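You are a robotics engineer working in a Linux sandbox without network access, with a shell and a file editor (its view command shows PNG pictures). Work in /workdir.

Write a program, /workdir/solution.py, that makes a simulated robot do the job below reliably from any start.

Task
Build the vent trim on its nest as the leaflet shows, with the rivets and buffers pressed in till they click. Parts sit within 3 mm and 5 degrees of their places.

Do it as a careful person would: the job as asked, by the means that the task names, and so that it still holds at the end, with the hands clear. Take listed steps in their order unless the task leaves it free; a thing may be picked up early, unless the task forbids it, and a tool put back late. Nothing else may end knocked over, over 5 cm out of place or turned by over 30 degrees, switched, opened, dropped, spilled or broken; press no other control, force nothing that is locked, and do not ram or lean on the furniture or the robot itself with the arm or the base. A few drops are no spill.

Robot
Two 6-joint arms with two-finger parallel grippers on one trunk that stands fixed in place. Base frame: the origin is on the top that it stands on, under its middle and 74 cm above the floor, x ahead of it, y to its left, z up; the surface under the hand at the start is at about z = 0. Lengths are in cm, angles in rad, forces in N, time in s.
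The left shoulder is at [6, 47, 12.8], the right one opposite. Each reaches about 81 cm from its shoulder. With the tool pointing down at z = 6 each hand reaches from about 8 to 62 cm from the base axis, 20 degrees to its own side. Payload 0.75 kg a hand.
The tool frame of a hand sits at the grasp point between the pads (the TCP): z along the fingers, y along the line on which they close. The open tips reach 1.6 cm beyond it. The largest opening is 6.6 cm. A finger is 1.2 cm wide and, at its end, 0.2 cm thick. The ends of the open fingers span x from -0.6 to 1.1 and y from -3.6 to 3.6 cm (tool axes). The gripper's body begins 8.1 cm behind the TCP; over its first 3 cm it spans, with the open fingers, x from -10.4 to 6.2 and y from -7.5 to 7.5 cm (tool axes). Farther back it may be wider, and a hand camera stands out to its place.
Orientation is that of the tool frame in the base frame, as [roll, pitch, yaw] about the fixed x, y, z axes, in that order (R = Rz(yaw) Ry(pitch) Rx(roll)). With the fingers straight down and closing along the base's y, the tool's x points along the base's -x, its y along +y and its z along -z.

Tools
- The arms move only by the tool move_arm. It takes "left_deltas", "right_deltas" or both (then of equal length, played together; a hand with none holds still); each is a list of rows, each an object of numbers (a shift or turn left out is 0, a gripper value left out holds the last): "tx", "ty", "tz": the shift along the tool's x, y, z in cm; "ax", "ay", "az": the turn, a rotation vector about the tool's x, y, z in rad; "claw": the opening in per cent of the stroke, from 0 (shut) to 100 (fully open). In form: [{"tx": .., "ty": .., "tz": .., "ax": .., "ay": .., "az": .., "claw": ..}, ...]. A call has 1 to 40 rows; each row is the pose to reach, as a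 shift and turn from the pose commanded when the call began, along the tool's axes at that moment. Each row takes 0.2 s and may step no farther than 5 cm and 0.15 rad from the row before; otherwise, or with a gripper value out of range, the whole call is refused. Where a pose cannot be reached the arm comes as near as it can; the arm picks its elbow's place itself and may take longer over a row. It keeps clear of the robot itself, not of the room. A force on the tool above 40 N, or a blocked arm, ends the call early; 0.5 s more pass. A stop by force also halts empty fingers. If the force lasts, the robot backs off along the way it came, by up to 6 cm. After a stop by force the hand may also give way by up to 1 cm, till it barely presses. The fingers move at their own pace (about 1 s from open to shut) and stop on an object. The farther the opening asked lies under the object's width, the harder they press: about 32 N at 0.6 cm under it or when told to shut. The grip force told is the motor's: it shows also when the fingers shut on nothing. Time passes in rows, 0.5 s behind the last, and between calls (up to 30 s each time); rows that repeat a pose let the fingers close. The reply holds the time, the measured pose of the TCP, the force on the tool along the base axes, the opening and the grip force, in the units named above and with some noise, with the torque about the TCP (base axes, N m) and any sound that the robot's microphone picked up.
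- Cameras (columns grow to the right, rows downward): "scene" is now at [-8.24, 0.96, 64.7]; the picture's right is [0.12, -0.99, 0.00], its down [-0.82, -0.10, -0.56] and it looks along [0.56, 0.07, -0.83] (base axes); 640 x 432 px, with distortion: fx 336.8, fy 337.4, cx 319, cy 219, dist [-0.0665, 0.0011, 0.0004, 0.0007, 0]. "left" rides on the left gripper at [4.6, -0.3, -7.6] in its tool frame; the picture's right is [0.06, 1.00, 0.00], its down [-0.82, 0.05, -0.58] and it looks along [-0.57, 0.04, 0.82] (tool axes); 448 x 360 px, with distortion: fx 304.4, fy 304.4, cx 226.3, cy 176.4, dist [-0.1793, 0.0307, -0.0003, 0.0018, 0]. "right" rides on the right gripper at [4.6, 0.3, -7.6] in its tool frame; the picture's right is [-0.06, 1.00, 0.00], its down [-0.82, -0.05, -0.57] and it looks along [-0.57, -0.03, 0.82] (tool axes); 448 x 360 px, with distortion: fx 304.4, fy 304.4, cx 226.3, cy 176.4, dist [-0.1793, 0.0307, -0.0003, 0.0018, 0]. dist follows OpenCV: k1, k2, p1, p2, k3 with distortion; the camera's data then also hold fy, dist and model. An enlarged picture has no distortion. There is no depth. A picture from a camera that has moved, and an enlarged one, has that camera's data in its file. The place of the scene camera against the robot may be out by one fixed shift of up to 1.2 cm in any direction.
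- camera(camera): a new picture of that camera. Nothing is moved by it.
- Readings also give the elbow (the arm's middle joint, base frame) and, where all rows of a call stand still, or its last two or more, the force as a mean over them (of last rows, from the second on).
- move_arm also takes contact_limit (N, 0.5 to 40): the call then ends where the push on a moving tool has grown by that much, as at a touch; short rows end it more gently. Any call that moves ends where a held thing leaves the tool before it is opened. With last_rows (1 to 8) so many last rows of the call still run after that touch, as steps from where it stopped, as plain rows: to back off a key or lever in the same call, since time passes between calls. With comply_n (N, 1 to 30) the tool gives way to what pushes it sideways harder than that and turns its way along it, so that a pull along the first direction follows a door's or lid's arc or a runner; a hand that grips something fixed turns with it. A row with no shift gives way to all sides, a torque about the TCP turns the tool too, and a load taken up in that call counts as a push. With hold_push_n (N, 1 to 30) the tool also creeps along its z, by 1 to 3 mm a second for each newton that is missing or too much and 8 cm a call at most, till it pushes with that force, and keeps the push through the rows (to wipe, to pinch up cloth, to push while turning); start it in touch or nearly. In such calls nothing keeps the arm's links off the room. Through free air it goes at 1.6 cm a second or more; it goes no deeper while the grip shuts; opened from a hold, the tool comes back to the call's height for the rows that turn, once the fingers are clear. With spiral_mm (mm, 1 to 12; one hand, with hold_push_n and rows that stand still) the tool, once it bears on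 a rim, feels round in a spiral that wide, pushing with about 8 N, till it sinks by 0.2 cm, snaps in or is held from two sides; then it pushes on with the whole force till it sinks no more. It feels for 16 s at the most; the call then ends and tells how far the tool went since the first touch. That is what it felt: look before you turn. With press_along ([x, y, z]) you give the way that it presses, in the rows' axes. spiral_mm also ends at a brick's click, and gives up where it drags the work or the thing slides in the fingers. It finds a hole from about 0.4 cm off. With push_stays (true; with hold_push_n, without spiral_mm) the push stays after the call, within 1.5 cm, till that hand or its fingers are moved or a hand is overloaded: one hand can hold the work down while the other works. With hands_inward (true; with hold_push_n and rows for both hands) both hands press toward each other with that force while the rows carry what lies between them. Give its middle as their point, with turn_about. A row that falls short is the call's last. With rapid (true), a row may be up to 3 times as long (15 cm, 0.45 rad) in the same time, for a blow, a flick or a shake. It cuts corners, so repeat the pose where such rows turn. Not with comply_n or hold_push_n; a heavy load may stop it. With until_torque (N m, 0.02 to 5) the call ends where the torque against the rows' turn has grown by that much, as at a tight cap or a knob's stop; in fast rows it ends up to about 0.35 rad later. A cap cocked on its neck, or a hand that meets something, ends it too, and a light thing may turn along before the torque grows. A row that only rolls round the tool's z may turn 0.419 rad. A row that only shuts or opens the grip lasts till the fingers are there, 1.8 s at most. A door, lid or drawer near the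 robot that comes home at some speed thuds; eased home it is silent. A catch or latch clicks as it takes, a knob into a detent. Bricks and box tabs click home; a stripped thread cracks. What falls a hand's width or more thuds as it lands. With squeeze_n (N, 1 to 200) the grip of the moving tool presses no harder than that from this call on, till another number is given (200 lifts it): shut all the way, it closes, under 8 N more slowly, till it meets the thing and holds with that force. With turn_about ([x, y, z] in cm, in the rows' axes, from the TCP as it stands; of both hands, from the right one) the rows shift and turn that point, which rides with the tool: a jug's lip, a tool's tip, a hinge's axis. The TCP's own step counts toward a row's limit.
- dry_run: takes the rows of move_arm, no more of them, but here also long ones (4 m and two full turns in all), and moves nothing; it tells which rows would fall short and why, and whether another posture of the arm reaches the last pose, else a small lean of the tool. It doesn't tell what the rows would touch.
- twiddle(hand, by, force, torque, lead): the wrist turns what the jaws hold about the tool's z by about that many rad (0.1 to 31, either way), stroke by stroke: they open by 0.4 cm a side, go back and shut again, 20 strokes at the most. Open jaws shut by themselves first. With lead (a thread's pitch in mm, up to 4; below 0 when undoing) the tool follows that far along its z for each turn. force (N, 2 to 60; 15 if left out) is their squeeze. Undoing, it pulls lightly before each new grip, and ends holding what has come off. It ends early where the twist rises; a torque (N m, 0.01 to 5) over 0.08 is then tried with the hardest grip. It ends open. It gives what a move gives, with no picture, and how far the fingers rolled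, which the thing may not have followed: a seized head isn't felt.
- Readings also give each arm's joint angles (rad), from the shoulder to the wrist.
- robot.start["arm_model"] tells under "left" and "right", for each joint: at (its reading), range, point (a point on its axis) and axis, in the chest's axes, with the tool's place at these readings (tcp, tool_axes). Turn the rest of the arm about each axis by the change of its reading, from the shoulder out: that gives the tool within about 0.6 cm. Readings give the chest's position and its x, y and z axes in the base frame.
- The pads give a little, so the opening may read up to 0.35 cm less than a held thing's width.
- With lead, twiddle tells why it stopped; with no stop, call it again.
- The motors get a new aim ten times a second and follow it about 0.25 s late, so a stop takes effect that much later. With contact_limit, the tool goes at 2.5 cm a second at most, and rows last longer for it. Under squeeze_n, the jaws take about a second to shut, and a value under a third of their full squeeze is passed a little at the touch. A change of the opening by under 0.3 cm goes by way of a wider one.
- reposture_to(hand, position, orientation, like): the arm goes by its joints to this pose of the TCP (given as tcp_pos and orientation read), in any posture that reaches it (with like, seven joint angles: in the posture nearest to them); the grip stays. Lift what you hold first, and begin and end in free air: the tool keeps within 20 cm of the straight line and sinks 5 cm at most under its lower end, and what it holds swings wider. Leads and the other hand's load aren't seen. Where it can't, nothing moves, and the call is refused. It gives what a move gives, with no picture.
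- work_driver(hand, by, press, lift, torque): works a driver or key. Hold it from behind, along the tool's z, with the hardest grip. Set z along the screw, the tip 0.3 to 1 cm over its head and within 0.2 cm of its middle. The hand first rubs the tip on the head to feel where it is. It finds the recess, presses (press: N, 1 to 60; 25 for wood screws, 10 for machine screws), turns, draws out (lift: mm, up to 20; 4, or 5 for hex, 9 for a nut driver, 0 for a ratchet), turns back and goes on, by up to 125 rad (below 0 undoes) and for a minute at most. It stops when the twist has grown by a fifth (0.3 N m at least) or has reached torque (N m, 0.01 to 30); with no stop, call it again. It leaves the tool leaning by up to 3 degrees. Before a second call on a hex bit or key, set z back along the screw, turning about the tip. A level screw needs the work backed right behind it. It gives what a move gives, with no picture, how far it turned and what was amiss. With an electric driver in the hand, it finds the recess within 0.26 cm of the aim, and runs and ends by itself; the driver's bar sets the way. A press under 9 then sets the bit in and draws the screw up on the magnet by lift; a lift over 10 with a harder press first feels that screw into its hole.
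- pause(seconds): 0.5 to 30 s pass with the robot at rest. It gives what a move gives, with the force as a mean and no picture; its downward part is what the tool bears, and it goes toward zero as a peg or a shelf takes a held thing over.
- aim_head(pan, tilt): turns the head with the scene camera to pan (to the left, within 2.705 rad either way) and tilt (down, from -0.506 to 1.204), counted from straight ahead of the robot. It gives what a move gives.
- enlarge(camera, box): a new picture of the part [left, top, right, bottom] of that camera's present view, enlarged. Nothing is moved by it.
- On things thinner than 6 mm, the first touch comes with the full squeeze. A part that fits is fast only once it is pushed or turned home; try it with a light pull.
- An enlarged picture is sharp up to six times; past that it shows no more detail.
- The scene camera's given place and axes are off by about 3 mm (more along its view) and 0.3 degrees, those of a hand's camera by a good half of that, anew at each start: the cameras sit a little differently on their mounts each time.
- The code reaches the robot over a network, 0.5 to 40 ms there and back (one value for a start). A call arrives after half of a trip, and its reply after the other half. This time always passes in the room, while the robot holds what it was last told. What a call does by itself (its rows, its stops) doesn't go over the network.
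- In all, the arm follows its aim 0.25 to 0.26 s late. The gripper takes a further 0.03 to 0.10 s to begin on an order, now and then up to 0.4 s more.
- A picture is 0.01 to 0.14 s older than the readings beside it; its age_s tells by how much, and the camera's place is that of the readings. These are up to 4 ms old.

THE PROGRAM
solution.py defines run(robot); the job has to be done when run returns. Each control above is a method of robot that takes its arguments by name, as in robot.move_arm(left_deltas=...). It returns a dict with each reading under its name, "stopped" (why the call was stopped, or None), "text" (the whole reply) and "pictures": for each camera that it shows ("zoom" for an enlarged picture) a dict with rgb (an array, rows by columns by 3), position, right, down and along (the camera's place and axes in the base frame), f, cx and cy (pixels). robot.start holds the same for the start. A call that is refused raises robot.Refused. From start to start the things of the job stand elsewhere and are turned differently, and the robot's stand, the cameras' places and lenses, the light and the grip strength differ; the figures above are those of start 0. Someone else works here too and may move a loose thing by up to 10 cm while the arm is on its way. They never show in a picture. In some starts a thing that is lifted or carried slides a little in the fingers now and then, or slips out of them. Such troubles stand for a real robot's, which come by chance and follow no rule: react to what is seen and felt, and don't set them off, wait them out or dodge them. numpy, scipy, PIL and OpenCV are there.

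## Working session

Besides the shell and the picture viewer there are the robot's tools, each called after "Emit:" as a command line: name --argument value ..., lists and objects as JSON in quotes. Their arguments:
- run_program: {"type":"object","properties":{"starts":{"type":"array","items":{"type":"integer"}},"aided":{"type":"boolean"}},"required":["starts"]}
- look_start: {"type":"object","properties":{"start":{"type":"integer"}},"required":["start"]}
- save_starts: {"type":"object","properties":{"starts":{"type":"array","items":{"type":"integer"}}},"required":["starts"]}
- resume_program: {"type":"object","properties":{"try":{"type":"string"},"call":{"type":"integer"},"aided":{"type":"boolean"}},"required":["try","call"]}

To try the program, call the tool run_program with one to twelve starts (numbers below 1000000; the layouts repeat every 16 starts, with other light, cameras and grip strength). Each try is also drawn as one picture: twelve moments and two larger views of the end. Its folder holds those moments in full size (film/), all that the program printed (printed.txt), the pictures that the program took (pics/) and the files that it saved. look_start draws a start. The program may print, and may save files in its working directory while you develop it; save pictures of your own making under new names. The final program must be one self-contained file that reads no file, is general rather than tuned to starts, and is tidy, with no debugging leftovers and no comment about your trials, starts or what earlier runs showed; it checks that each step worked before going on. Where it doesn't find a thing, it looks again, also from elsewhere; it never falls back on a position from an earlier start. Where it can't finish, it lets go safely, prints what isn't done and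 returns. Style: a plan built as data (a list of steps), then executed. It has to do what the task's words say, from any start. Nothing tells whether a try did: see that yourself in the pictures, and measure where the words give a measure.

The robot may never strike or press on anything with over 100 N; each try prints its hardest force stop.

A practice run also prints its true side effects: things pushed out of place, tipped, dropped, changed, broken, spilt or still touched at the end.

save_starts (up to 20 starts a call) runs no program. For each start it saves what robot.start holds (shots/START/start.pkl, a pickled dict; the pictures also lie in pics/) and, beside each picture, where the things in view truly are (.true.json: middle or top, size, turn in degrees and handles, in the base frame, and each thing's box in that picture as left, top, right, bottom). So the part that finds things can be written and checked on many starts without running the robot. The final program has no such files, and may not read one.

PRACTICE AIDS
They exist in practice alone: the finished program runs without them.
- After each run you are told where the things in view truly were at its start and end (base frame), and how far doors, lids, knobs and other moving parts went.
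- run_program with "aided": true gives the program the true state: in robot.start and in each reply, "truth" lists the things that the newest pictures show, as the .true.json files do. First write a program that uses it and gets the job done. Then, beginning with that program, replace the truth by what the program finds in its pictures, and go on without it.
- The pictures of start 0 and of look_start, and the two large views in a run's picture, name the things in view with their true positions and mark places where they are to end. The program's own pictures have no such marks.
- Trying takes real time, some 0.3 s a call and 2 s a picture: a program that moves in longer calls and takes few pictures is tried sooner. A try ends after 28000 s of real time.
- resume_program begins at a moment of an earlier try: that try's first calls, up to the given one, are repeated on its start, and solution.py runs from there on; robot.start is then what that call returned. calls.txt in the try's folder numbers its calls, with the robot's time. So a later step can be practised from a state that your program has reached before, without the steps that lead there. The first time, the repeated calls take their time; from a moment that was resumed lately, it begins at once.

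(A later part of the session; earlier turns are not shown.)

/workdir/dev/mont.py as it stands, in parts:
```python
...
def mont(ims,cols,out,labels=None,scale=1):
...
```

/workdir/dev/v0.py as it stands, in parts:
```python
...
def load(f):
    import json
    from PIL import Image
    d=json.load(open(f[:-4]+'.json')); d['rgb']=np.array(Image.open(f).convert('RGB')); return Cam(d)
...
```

View /tmp/a.png

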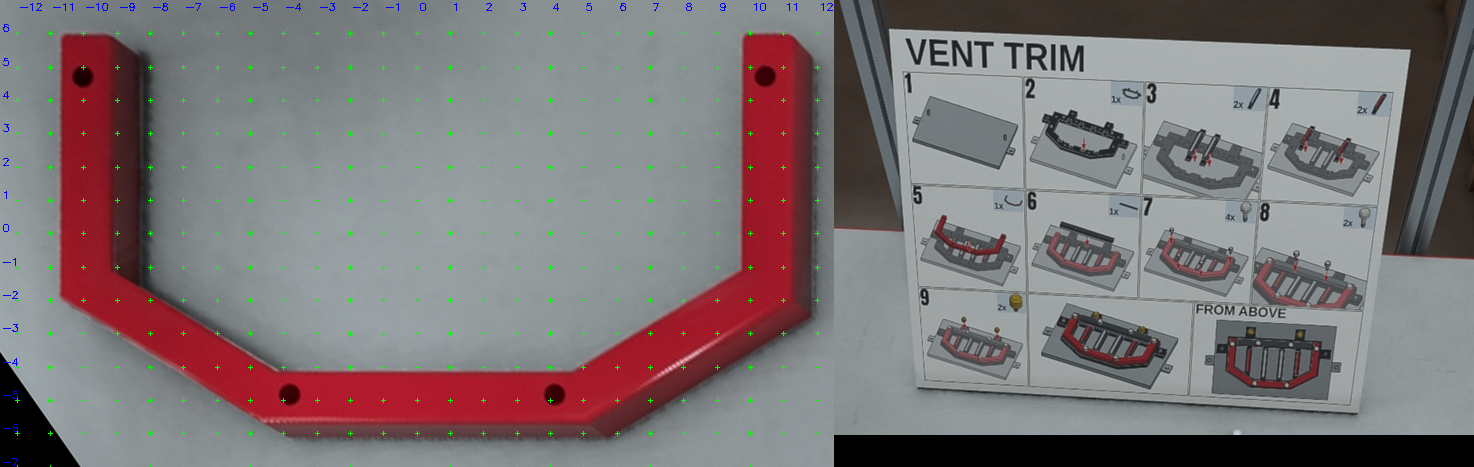

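```bash
cd /workdir; ls; ls dev runs; cat dev/probe_lib.py
```

```text
dev
pics
runs
shots
solution.py
start0
dev:
cal1.pkl
cal1.py
cal2.py
cal3.py
fr.py
fr2.py
mont.py
probe_lib.py
v0.py

runs:
002_start1
003_start2
004_start2
005_start13
005_start14
005_start18
005_start2
006_start0
006_start9
007_start2
008_start2
import numpy as np, pickle, time, os, sys
from scipy.spatial.transform import Rotation as Rot
np.set_printoptions(precision=3,suppress=True,linewidth=200)
def down(yaw=0.,lean=0.,side=0.):
    R=np.array([[-1,0,0],[0,1,0],[0,0,-1.]])
    return Rot.from_euler('z',yaw).as_matrix()@R@Rot.from_rotvec([0,lean,0]).as_matrix()@Rot.from_rotvec([side,0,0]).as_matrix()
class P:
    def __init__(s,robot):
        s.r=robot; s.last=robot.start; s.log=[]; s.keep('start',robot.start)
    def keep(s,tag,r,**k):
        if 'left_tcp_pos' in r: s.last=r
        s.log.append(dict(tag=tag,r={a:(dict((c,dict(p)) for c,p in b.items()) if a=='pictures' else b) for a,b in r.items()},**k)); return r
    def pose(s,h):
        return np.array(s.last[h+'_tcp_pos']),Rot.from_euler('xyz',s.last[h+'_orientation']).as_matrix()
    def rows(s,h,p,R,claw=None,step=3.,turn=.12,hold=0):
        p0,R0=s.pose(h)
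        t=R0.T@(np.array(p)-p0); w=Rot.from_matrix(R0.T@R).as_rotvec()
        n=int(max(1,np.ceil(np.linalg.norm(t)/step),np.ceil(np.linalg.norm(w)/turn)))
        rows=[]
        for i in list(range(1,n+1))+[n]*hold:
            d=dict(zip(('tx','ty','tz','ax','ay','az'),map(float,np.r_[t,w]*i/n)))
            if claw is not None: d['claw']=claw
            rows.append(d)
        return rows
    def go(s,h,p,R,claw=None,step=3.,turn=.12,hold=0,tag='go',quiet=False,**k):
        rows=s.rows(h,p,R,claw,step,turn,hold); t0=time.time()
        r=s.keep(tag,s.r.move_arm(**{h+'_deltas':rows},**k),hand=h,target=(p,R),rows=rows)
        p1,R1=s.pose(h)
        if not quiet: print(tag,h,'p',p1,'err',p1-p,np.degrees(Rot.from_matrix(R1@R.T).as_rotvec()),'F',r[h+'_contact_force'],'w',r[h+'_width'],r['stopped'],'n',len(rows),'clock',r['clock'],'real %.2f'%(time.time()-t0),list(r.get('pictures',{})))
        return r
    def pic(s,c,tag='pic'):
        t0=time.time(); r=s.keep(tag,s.r.camera(camera=c),state={k:v for k,v in s.last.items() if k!='pictures'}); s.dt=time.time()-t0; return r['pictures'][c]
    def zoom(s,c,box,tag='zoom'):
        t0=time.time(); r=s.keep(tag,s.r.enlarge(camera=c,box=[int(v) for v in box]),cam=c,state={k:v for k,v in s.last.items() if k!='pictures'}); s.dt=time.time()-t0; return r['pictures']['zoom']
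    def save(s): pickle.dump(s.log,open('log.pkl','wb'))
def Rz(a): c,s=np.cos(a),np.sin(a); return np.array([[c,-s,0],[s,c,0],[0,0,1.]])
def Ry(a): c,s=np.cos(a),np.sin(a); return np.array([[c,0,s],[0,1,0],[-s,0,c]])
def Rx(a): c,s=np.cos(a),np.sin(a); return np.array([[1,0,0],[0,c,-s],[0,s,c]])
SH={'left':np.array([6,47,12.8]),'right':np.array([6,-47,12.8])}
LO=np.array([-3.054,-1.815,.035,-3.054,-1.8326,-3.054]);HI=np.array([3.054,1.2217,3.1067,3.054,2.199,3.054])
def fk(h,q):
    A=Rz(q[0]);R=A@Ry(q[1]+q[2])@Rz(q[3])@Ry(q[4])@Rz(q[5])
    return SH[h]+A@(Ry(q[1])@[5.955,0,30]+Ry(q[1]+q[2])@[0,0,30])+R[:,2]*19.98,R
def ik(h,p,R):
    w=p-R[:,2]*19.98-SH[h]; q0=np.arctan2(w[1],w[0]); r=np.hypot(w[0],w[1]); d=np.hypot(r,w[2]); a=np.hypot(5.955,30)
    if d>a+30: return None
    up=np.arctan2(r,w[2])-np.arccos((a*a+d*d-900)/(2*a*d)); q1=up-np.arctan2(5.955,30)
    fo=np.arctan2(r-a*np.sin(up),w[2]-a*np.cos(up)); M=(Rz(q0)@Ry(fo)).T@R
    return np.array([q0,q1,fo-q1,np.arctan2(M[1,2],M[0,2]),np.arccos(M[2,2]),np.arctan2(M[2,1],-M[2,0])])
def qof(h,r):
    q=np.array(r[h+'_joint angles'])[[0,1,3,4,5,6]]
    return q*([-1,1,1,-1,1,-1] if h=='left' else 1)
class J(P):
    """tracks the commanded pose"""
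    def __init__(s,robot):
        super().__init__(robot); s.cmd={h:s.pose(h) for h in SH}
        sys.stdout=open('out.txt','w',buffering=1)
    def play(s,h,Q,tag='play',claw=None,**k):
        p0,R0=s.cmd[h]; rows=[]
        for q in Q:
            a,R=fk(h,q); d=dict(zip(('tx','ty','tz','ax','ay','az'),map(float,np.r_[R0.T@(a-p0),Rot.from_matrix(R0.T@R).as_rotvec()])))
            if claw is not None: d['claw']=claw
            rows.append(d)
        r=s.keep(tag,s.r.move_arm(**{h+'_deltas':rows},**k),hand=h,rows=rows,Q=Q); s.cmd[h]=(a,R)
        if r['stopped']: print('STOP',r['stopped']); s.cmd[h]=s.pose(h)
        return r
    def jgo(s,h,q,tag='jgo',hold=2,claw=None,nmin=4):
        q0=ik(h,*s.cmd[h]); n=max(nmin,int(np.ceil(np.abs(q-q0).sum()/.085))+1)
        Q=[q0+(q-q0)*(.5-.5*np.cos(np.pi*i/n)) for i in range(1,n+1)]+[q]*hold
        while Q: r=s.play(h,Q[:40],tag,claw); Q=Q[40:]
        return r
    def view(s,h,c,R,d,claw=None):
        cam=np.array(c)-R@[-.57,0,.82]*d+R@[-.82,0,-.57]*d*.25
        q=ik(h,cam-R@[4.6,0,-7.6],R)
        if q is None or (q<LO+.05).any() or (q>HI-.05).any() or q[4]<.15: print('skip',c); return False
        s.jgo(h,q,claw=claw); return True
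    def px(s,X):
        c=s.r.start['pictures']['scene']; d=np.array(X)-c['position']; x,y=d@c['right']/(d@c['along']),d@c['down']/(d@c['along']); r=x*x+y*y; g=1+c['dist'][0]*r+c['dist'][1]*r*r
        return np.array([c['cx']+c['f']*x*g,c['cy']+c['fy']*y*g])
    def szoom(s,X,k=6,tag='szoom'):
        u=np.clip(s.px(X),[320/k,216/k],[640-320/k,432-216/k]); return s.zoom('scene',np.r_[u-[320/k,216/k],u+[320/k,216/k]],tag)
```

```bash
cd /workdir; cat dev/v0.py; cat dev/mont.py; tail -n 45 solution.py
```

```text
import numpy as np, cv2, pickle, sys
sys.path.insert(0,'/workdir/dev')
from probe_lib import *
from mont import mont
class Cam:
    def __init__(s,d):
        s.rgb=d['rgb']; s.p=np.array(d['position'],float)
        u,_,v=np.linalg.svd(np.array([d['right'],d['down'],d['along']]).T); s.R=u@v
        s.f=d['f']; s.fy=d.get('fy',d['f']); s.c=np.array([d['cx'],d['cy']]); s.k=np.array(d.get('dist',np.zeros(5)),float)
    def proj(s,X,R=None,p=None):
        R=s.R if R is None else R; p=s.p if p is None else p
        Y=(X-p)@R; x,y=Y[...,0]/Y[...,2],Y[...,1]/Y[...,2]; r=x*x+y*y; k=s.k
        g=1+k[0]*r+k[1]*r*r
        return np.stack([(x*g+2*k[2]*x*y+k[3]*(r+2*x*x))*s.f,(y*g+k[2]*(r+2*y*y)+2*k[3]*x*y)*s.fy],-1)+s.c
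    def ray(s,uv):
        K=np.array([[s.f,0,s.c[0]],[0,s.fy,s.c[1]],[0,0,1]])
        n=cv2.undistortPoints(np.array(uv,float).reshape(-1,1,2),K,s.k).reshape(-1,2)
        return np.c_[n,np.ones(len(n))]@s.R.T
    def plane(s,uv,z):
        d=s.ray(uv); return s.p+d*((z-s.p[2])/d[:,2:])
def samp(im,uv): return cv2.remap(im,uv[...,0].astype('f4'),uv[...,1].astype('f4'),cv2.INTER_LINEAR,borderMode=cv2.BORDER_REPLICATE)
def edges(im,uv,n,w):
    t=np.arange(-w-1,w+2)
    pr=samp(im,uv[:,None]+n[:,None]*t[None,:,None])
    g=np.linalg.norm(pr[:,2:]-pr[:,:-2],axis=-1) if pr.ndim==3 else np.abs(pr[:,2:]-pr[:,:-2])
    i=np.argmax(g[:,1:-1]*np.exp(-.5*(t[2:-2]/w)**2),1)+1; k=np.arange(len(i))
    a,b,c=g[k,i-1],g[k,i],g[k,i+1]
    return i-w+np.clip(.5*(a-c)/(a-2*b+c-1e-9),-1,1),b
def poly(V,z,step=.3,closed=True,margin=.15):
    P=[];T=[];V=np.array(V,float)
    for a,b in zip(V,np.roll(V,-1,0)) if closed else zip(V[:-1],V[1:]):
        L=np.linalg.norm(b-a); u=np.linspace(margin,L-margin,max(2,int(L/step)))/L
        P+=[np.r_[a+(b-a)*x,z] for x in u]; T+=[np.r_[(b-a)/L,0]]*len(u)
    return np.array(P),np.array(T)
def circ(c,r,z,n=16):
    a=np.arange(n)*2*np.pi/n
    return np.c_[c[0]+r*np.cos(a),c[1]+r*np.sin(a),0*a+z],np.c_[-np.sin(a),np.cos(a),0*a]
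def rect(cam,o,yaw,z,xr,yr,res):
    x,y=np.meshgrid(np.arange(xr[0],xr[1],res),np.arange(yr[1],yr[0],-res))
    X=np.stack([x,y,0*x],-1)@Rz(yaw).T+[o[0],o[1],z]
    uv=cam.proj(X)
    return cv2.remap(cam.rgb,uv[...,0].astype('f4'),uv[...,1].astype('f4'),cv2.INTER_CUBIC)
def load(f):
    import json
    from PIL import Image
    d=json.load(open(f[:-4]+'.json')); d['rgb']=np.array(Image.open(f).convert('RGB')); return Cam(d)
def grid(im,xr,yr,res):
    im=np.ascontiguousarray(im)
    for x in np.arange(np.ceil(xr[0]),xr[1]):
        u=int(round((x-xr[0])/res)); cv2.putText(im,'%d'%x,(u+2,10),0,.35,(0,0,255),1)
        for y in np.arange(np.ceil(yr[0]),yr[1]):
            v=int(round((yr[1]-y)/res)); cv2.drawMarker(im,(u,v),(0,255,0),0,5,1); cv2.putText(im,'%d'%y,(2,v-2),0,.35,(0,0,255),1)
    return im
def gam(im,g=.6): return (255*(im/255.)**g).astype('u1')
import sys,numpy as np
from PIL import Image, ImageDraw
def mont(ims,cols,out,labels=None,scale=1):
    ims=[np.array(Image.open(x).convert('RGB')) if isinstance(x,str) else x for x in ims]
    H=max(i.shape[0] for i in ims);W=max(i.shape[1] for i in ims)
    rows=(len(ims)+cols-1)//cols
    a=np.zeros((rows*H,cols*W,3),np.uint8)
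    for k,i in enumerate(ims):
        if i.ndim==2: i=np.dstack([i]*3)
        a[k//cols*H:k//cols*H+i.shape[0],k%cols*W:k%cols*W+i.shape[1]]=i
    im=Image.fromarray(a)
    if scale!=1: im=im.resize((int(im.width*scale),int(im.height*scale)),Image.LANCZOS)
    if labels:
        d=ImageDraw.Draw(im)
        for k,l in enumerate(labels): d.text((k%cols*W*scale+3,k//cols*H*scale+3),str(l),fill=(255,255,0),stroke_width=1,stroke_fill=(0,0,0))
    im.save(out)
if __name__=='__main__':
    mont(sys.argv[3:],int(sys.argv[2]),sys.argv[1],[x.split('/')[-1] for x in sys.argv[3:]])
        Q=[q0+(q-q0)*(.5-.5*np.cos(np.pi*i/n)) for i in range(1,n+1)]+[q]*hold
        while Q: r=s.play(h,Q[:40],tag,claw); Q=Q[40:]
        return r
    def view(s,h,c,R,d,claw=None):
        cam=np.array(c)-R@[-.57,0,.82]*d+R@[-.82,0,-.57]*d*.25
        q=ik(h,cam-R@[4.6,0,-7.6],R)
        if q is None or (q<LO+.05).any() or (q>HI-.05).any() or q[4]<.15: print('skip',c); return False
        s.jgo(h,q,claw=claw); return True
    def px(s,X):
        c=s.r.start['pictures']['scene']; d=np.array(X)-c['position']; x,y=d@c['right']/(d@c['along']),d@c['down']/(d@c['along']); r=x*x+y*y; g=1+c['dist'][0]*r+c['dist'][1]*r*r
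        return np.array([c['cx']+c['f']*x*g,c['cy']+c['fy']*y*g])
    def szoom(s,X,k=6,tag='szoom'):
        u=np.clip(s.px(X),[320/k,216/k],[640-320/k,432-216/k]); return s.zoom('scene',np.r_[u-[320/k,216/k],u+[320/k,216/k]],tag)
OFF=np.array([19.3,-2.6,-6.7,-58,-38.5,-29.8])/1e3; BASE=np.array([-1.02,.19,-.18])
def run(robot):
    p=J(robot); h='right'
    try:
        p.jgo('left',ik('left',np.array([30,55,28]),down(.3)))
        p.jgo(h,ik(h,np.array([30,-52,28]),down(-.2)))
        def look(tag,c,yaw,lean,d,ks):
            R=down(yaw,lean); cam=np.array(c)-R@[-.57,0,.82]*d+R@[-.82,0,-.57]*d*.2
            q=ik(h,cam-R@[4.6,.3,-7.6]-BASE,R)
            if q is None or (q<LO+.05).any() or (q>HI-.05).any() or q[4]<.15 or q[1]<-.8 or fk(h,q)[0][2]<4: print('skip',tag,yaw,lean,q); return
            q0=ik(h,*p.cmd[h]); a,A=fk(h,(q+q0)/2); m=ik(h,np.array([min(a[0],30),a[1],16]),A)
            if m is not None and m[4]>.2 and abs(m-(q+q0)/2).max()<1: p.jgo(h,m,hold=0)
            p.jgo(h,q-OFF); p.pic(h,tag)
            for k in ks: p.zoom(h,[228-224/k,max(0,117-180/k),228+224/k,max(0,117-180/k)+360/k],tag)
        look('short',[21.4,-14.1,.8],1.26,.4,20,[2.3])
        look('short',[21.4,-14.1,.8],1.26,-.45,22,[2.5])
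        look('pin',[33.5,-7.5,1.8],1.2,-.5,22,[2,5])
        look('pin',[33.5,-7.5,1.8],.2,-.4,22,[2,5])
        look('bar',[11.1,-5,.6],1.9,-.4,22,[2.5])
        look('bar',[11.1,-4,.6],3.0,-.1,22,[2.])
        p.jgo(h,ik(h,np.array([28,-25,22]),down(.8,-.3)))
        t=np.array([18,-2,26.]); v=t-[-8.2,.6,64.7]; v/=np.linalg.norm(v); z=np.array([-.5,1,0]); z=z-v*(z@v); z/=np.linalg.norm(z)
        R=np.c_[np.cross(v,z),v,z]
        for a in (0,np.pi/2):
            q=ik(h,t-BASE,R@Rz(a)); print(q)
            p.jgo(h,q-OFF)
            for w in (100,0):
                p.play(h,[q-OFF]*7,claw=w)
                p.szoom(t-z*11,2,'grip'); p.szoom(t-z*3,6,'grip')
        for pan,tilt in ((-2.5,.6),(-1.5,.5),(-.6,.4),(.6,.4),(1.5,.5),(2.5,.6)):
            robot.aim_head(pan=pan,tilt=tilt); p.pic('scene','room')
    finally: p.save()
```

View /workdir/start0/pics/000_scene.png

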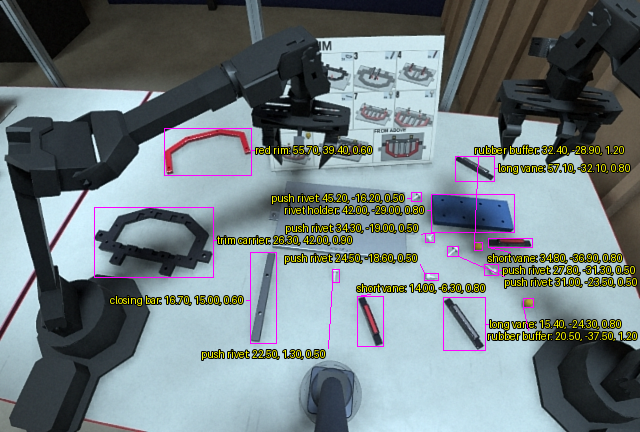

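```bash
cd /workdir; ls shots/2 shots/2/pics; python3 -c "
import json
d=json.load(open('shots/2/pics/000_scene.true.json'))
print(type(d))
for x in (d if isinstance(d,list) else d.values()): print(x)
" | cut -c1-330; ls runs/003_start2/pics | head -30; ls runs/007_start2/pics | head -40
```

```text
shots/2:
pics
start.pkl

shots/2/pics:
000_left.json
000_left.png
000_left.true.json
000_right.json
000_right.png
000_right.true.json
000_scene.json
000_scene.png
000_scene.true.json
<class 'dict'>
0.0
[{'name': 'trim carrier', 'centre': [16.4, 26.0, 0.9], 'size': [28.0, 15.2, 1.8], 'yaw': 28.0, 'tilt': 0, 'foot_top_z': [0.0, 1.8], 'box': [174, 234, 253, 350]}, {'name': 'red rim', 'centre': [41.4, 49.6, 0.6], 'size': [22.2, 11.8, 1.1], 'yaw': -99.0, 'tilt': 0, 'foot_top_z': [0.0, 1.1], 'box': [118, 168, 201, 212]}, {'name': 'c
000_left.json
000_left.png
000_right.json
000_right.png
000_scene.json
000_scene.png
001_zoom.json
001_zoom.png
002_zoom.json
002_zoom.png
003_zoom.json
003_zoom.png
004_zoom.json
004_zoom.png
005_zoom.json
005_zoom.png
006_zoom.json
006_zoom.png
007_zoom.json
007_zoom.png
008_zoom.json
008_zoom.png
009_zoom.json
009_zoom.png
010_zoom.json
010_zoom.png
011_zoom.json
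011_zoom.png
012_zoom.json
012_zoom.png
000_left.json
000_left.png
000_right.json
000_right.png
000_scene.json
000_scene.png
004_zoom.json
004_zoom.png
005_zoom.json
005_zoom.png
006_zoom.json
006_zoom.png
007_zoom.json
007_zoom.png
008_zoom.json
008_zoom.png
009_zoom.json
009_zoom.png
010_zoom.json
010_zoom.png
011_zoom.json
011_zoom.png
012_zoom.json
012_zoom.png
016_right.json
016_right.png
017_zoom.json
017_zoom.png
021_right.json
021_right.png
022_zoom.json
022_zoom.png
027_right.json
027_right.png
028_zoom.json
028_zoom.png
033_right.json
033_right.png
034_zoom.json
034_zoom.png
```

```bash
cd /workdir; python3 -c "
import sys; sys.path.insert(0,'dev')
from mont import mont
mont(['shots/%d/pics/000_scene.png'%i for i in range(16)],4,'/tmp/all.png',list(range(16)),.75)"
```

```text
(no output)
```

View /tmp/all.png

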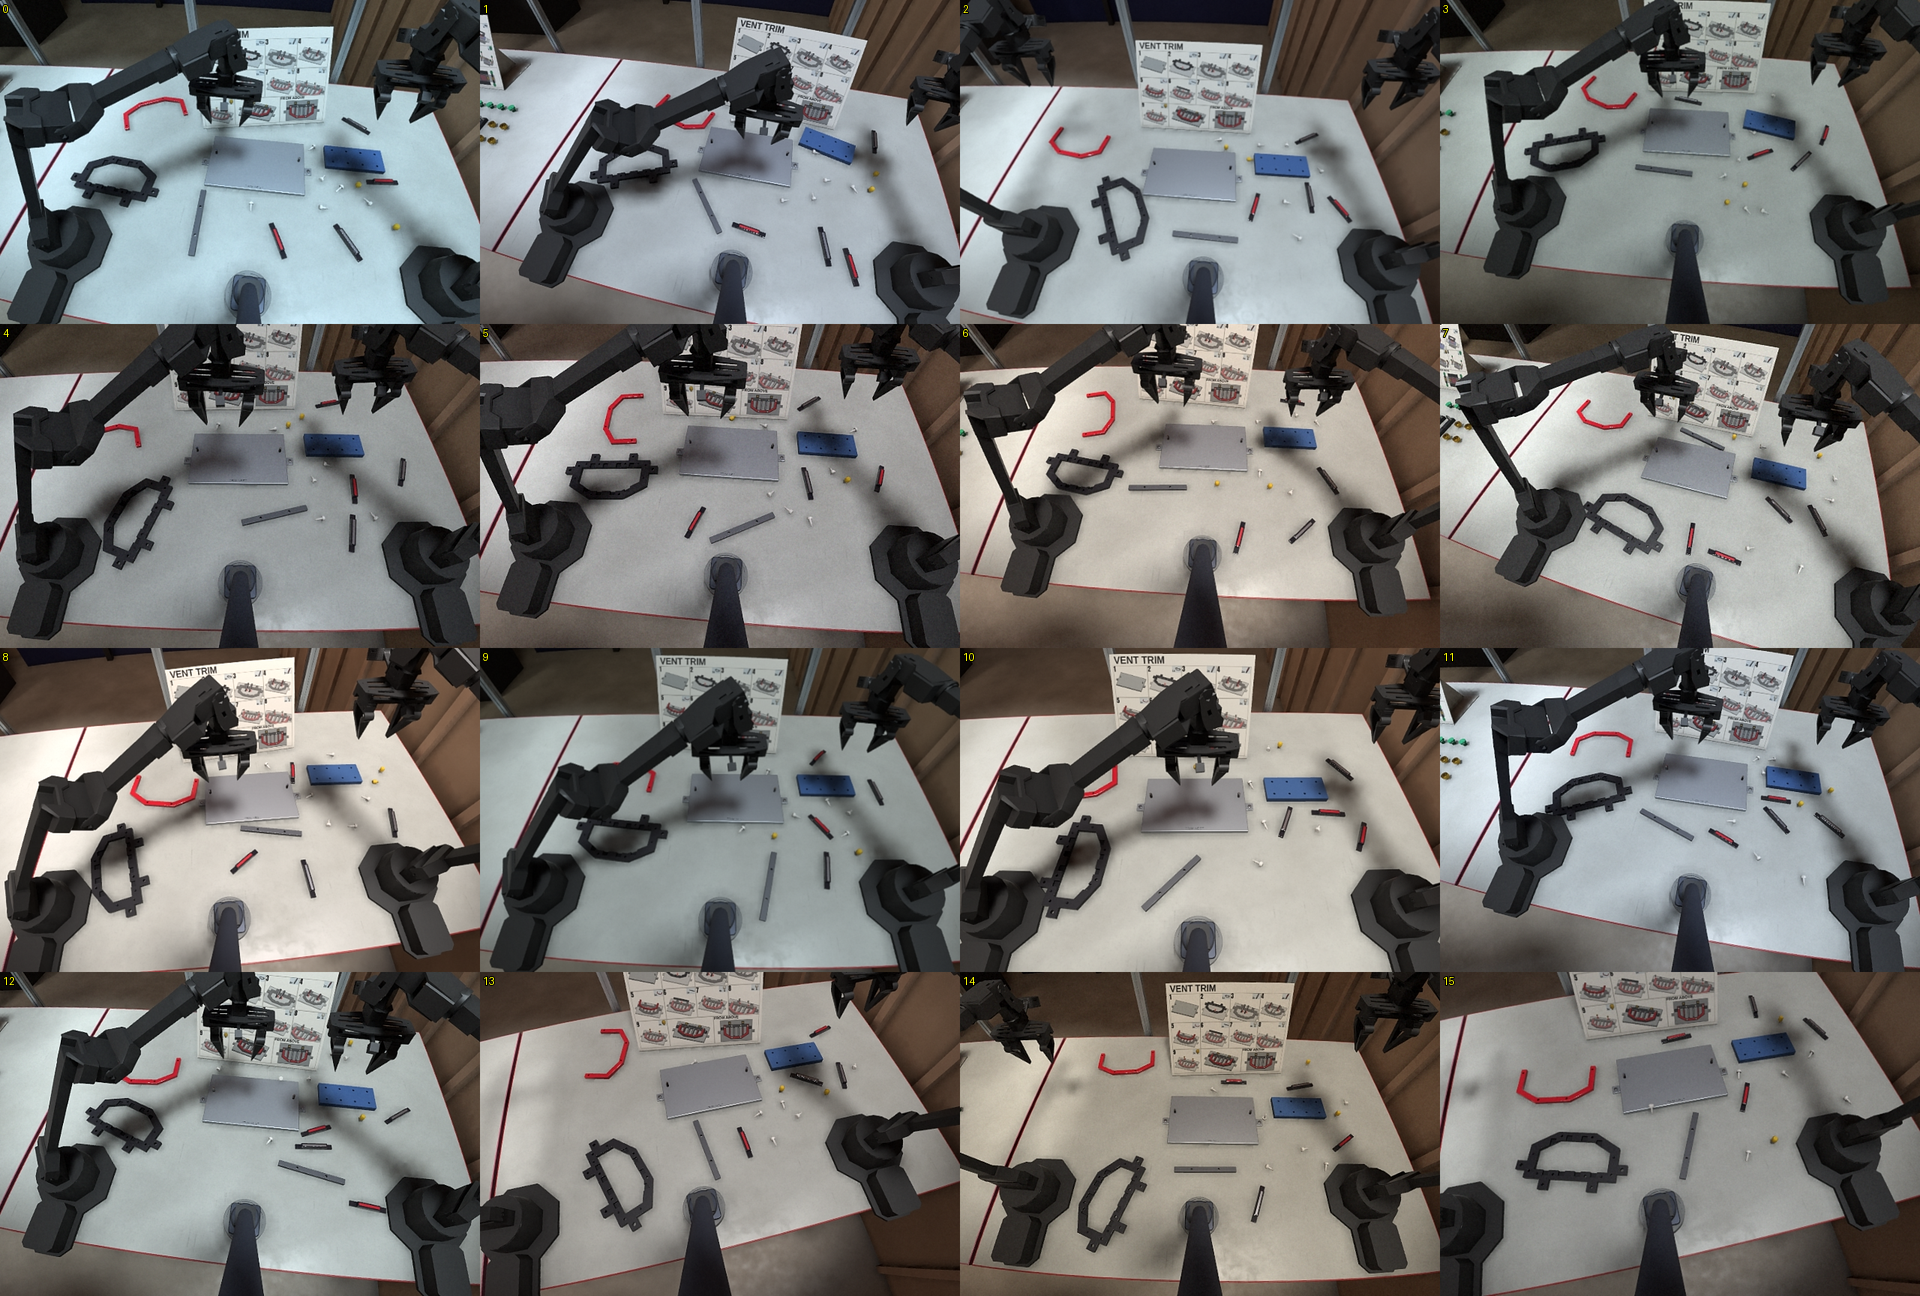

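```bash
cd /workdir; python3 dev/mont.py /tmp/lf.png 3 runs/003_start2/pics/00[1-6]_zoom.png; python3 -c "
import json
d=json.load(open('shots/2/pics/000_scene.true.json'))
print(list(d))
for x in list(d.values())[1]: print({k:v for k,v in x.items() if k!='box'})
" | cut -c1-260
```

```text
['time_s', 'things']
{'name': 'trim carrier', 'centre': [16.4, 26.0, 0.9], 'size': [28.0, 15.2, 1.8], 'yaw': 28.0, 'tilt': 0, 'foot_top_z': [0.0, 1.8]}
{'name': 'red rim', 'centre': [41.4, 49.6, 0.6], 'size': [22.2, 11.8, 1.1], 'yaw': -99.0, 'tilt': 0, 'foot_top_z': [0.0, 1.1]}
{'name': 'closing bar', 'centre': [11.1, 0.2, 0.6], 'size': [18.4, 1.6, 1.1], 'yaw': -92.0, 'tilt': 0, 'foot_top_z': [0.0, 1.1]}
{'name': 'short vane', 'centre': [21.4, -14.1, 0.8], 'size': [1.4, 9.6, 1.5], 'yaw': -108.0, 'tilt': 0, 'foot_top_z': [0.0, 1.5]}
{'name': 'long vane', 'centre': [25.9, -31.7, 0.8], 'size': [1.4, 10.6, 1.5], 'yaw': 89.0, 'tilt': 0, 'foot_top_z': [0.0, 1.5]}
{'name': 'long vane', 'centre': [50.3, -35.5, 0.8], 'size': [1.4, 10.6, 1.5], 'yaw': 30.0, 'tilt': 0, 'foot_top_z': [0.0, 1.5]}
{'name': 'short vane', 'centre': [22.4, -40.5, 0.8], 'size': [1.4, 9.6, 1.5], 'yaw': 121.0, 'tilt': 0, 'foot_top_z': [0.0, 1.5]}
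{'name': 'push rivet', 'centre': [23.5, -24.3, 0.5], 'size': [1.4, 1.4, 2.8], 'yaw': 169.0, 'tilt': 77, 'foot_top_z': [-0.6, 1.6]}
{'name': 'push rivet', 'centre': [45.6, -17.9, 0.5], 'size': [1.4, 1.4, 2.8], 'yaw': -168.0, 'tilt': 77, 'foot_top_z': [-0.6, 1.6]}
{'name': 'push rivet', 'centre': [13.0, -25.8, 0.5], 'size': [1.4, 1.4, 2.8], 'yaw': -34.0, 'tilt': 77, 'foot_top_z': [-0.6, 1.6]}
{'name': 'push rivet', 'centre': [47.0, -27.5, 0.5], 'size': [1.4, 1.4, 2.8], 'yaw': -108.0, 'tilt': 77, 'foot_top_z': [-0.6, 1.6]}
{'name': 'push rivet', 'centre': [46.9, -2.3, 0.5], 'size': [1.4, 1.4, 2.8], 'yaw': 6.0, 'tilt': 77, 'foot_top_z': [-0.6, 1.6]}
{'name': 'push rivet', 'centre': [36.5, -37.2, 0.5], 'size': [1.4, 1.4, 2.8], 'yaw': -71.0, 'tilt': 77, 'foot_top_z': [-0.6, 1.6]}
{'name': 'rubber buffer', 'centre': [42.9, -5.2, 1.2], 'size': [1.5, 1.5, 2.3], 'yaw': -137.0, 'tilt': 0, 'foot_top_z': [0.0, 2.3]}
{'name': 'rubber buffer', 'centre': [38.8, -13.6, 0.7], 'size': [1.5, 1.5, 2.3], 'yaw': 179.0, 'tilt': 90, 'foot_top_z': [-0.3, 1.8]}
{'name': 'rivet holder', 'centre': [37.0, -24.0, 0.8], 'size': [18.0, 8.0, 1.6], 'yaw': -90.0, 'tilt': 0, 'foot_top_z': [0.0, 1.6]}
```

View /tmp/lf.png

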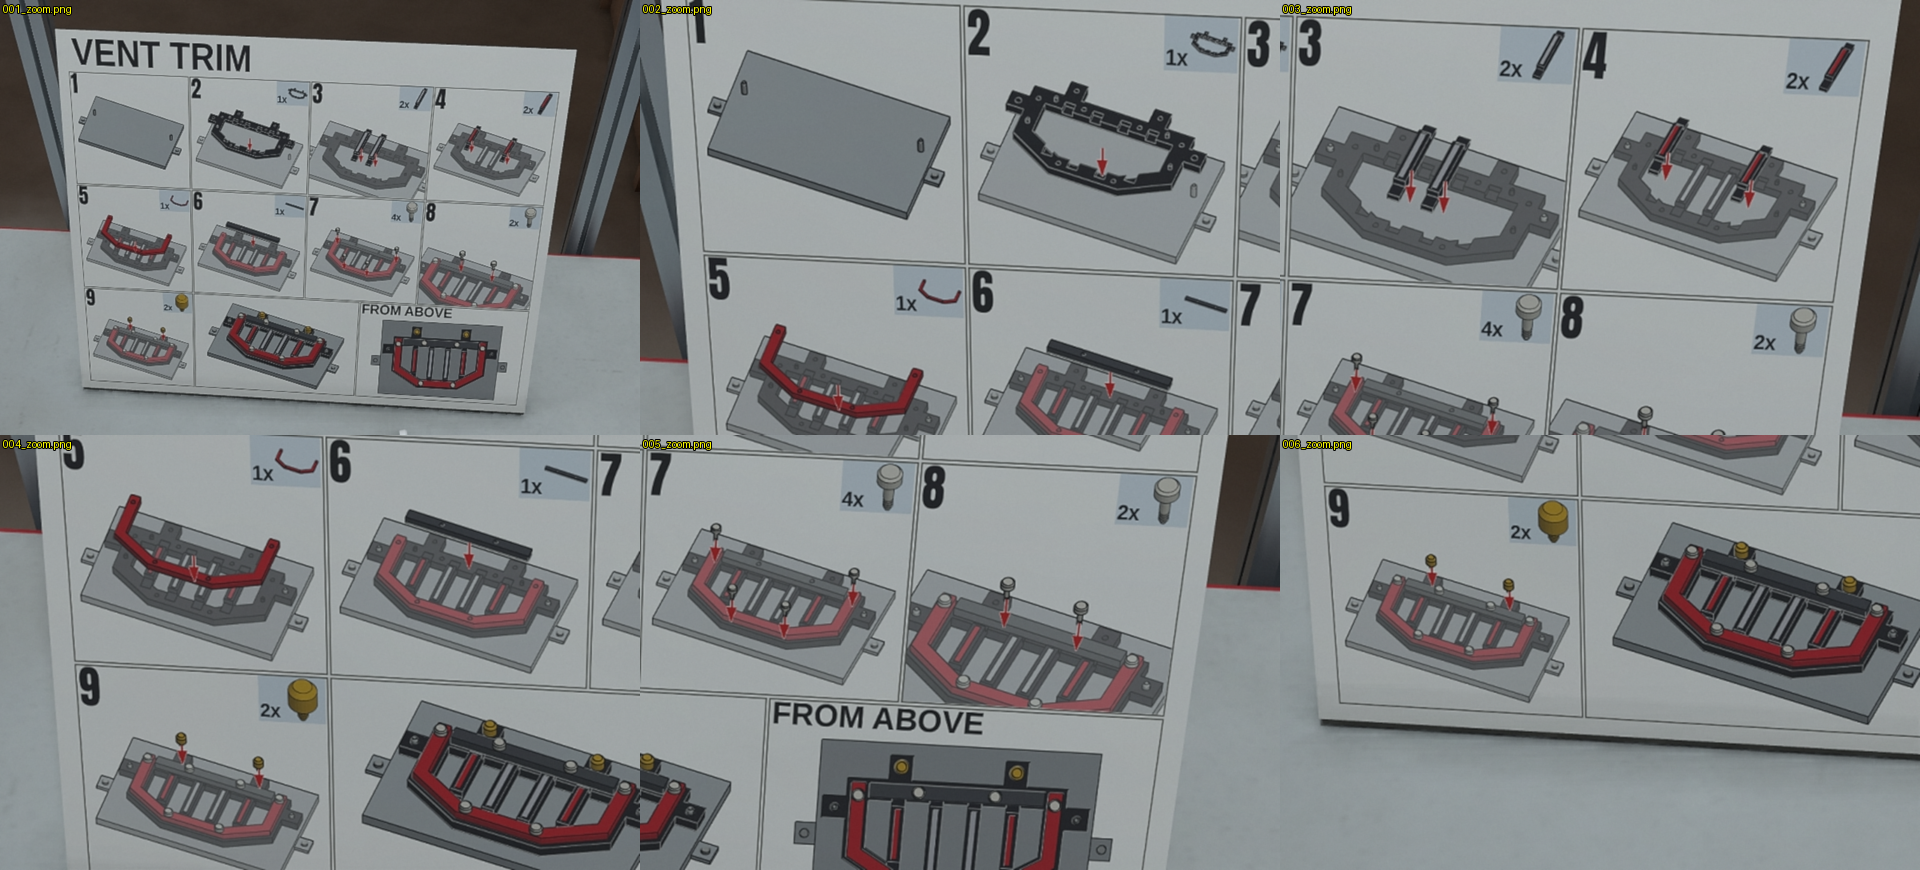

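```bash
cd /workdir; python3 - <<'E'
import sys,pickle; sys.path.insert(0,'dev')
from mont import mont
ims=[];lab=[]
for run,tags in (('007_start2',('rivet','buffer','long')),('008_start2',('short','pin','bar')),('006_start0',('fingers',))):
    L=pickle.load(open('runs/%s/log.pkl'%run,'rb'))
    for i,e in enumerate(L):
        if e['tag'] in tags and 'pictures' in e['r']:
            for k,p in e['r']['pictures'].items(): ims.append(p['rgb']); lab.append('%s %d %s'%(run[:3],i,e['tag']))
print(len(ims)); mont(ims[:35],7,'/tmp/a.png',lab,.62)
E
```

```text
38
```

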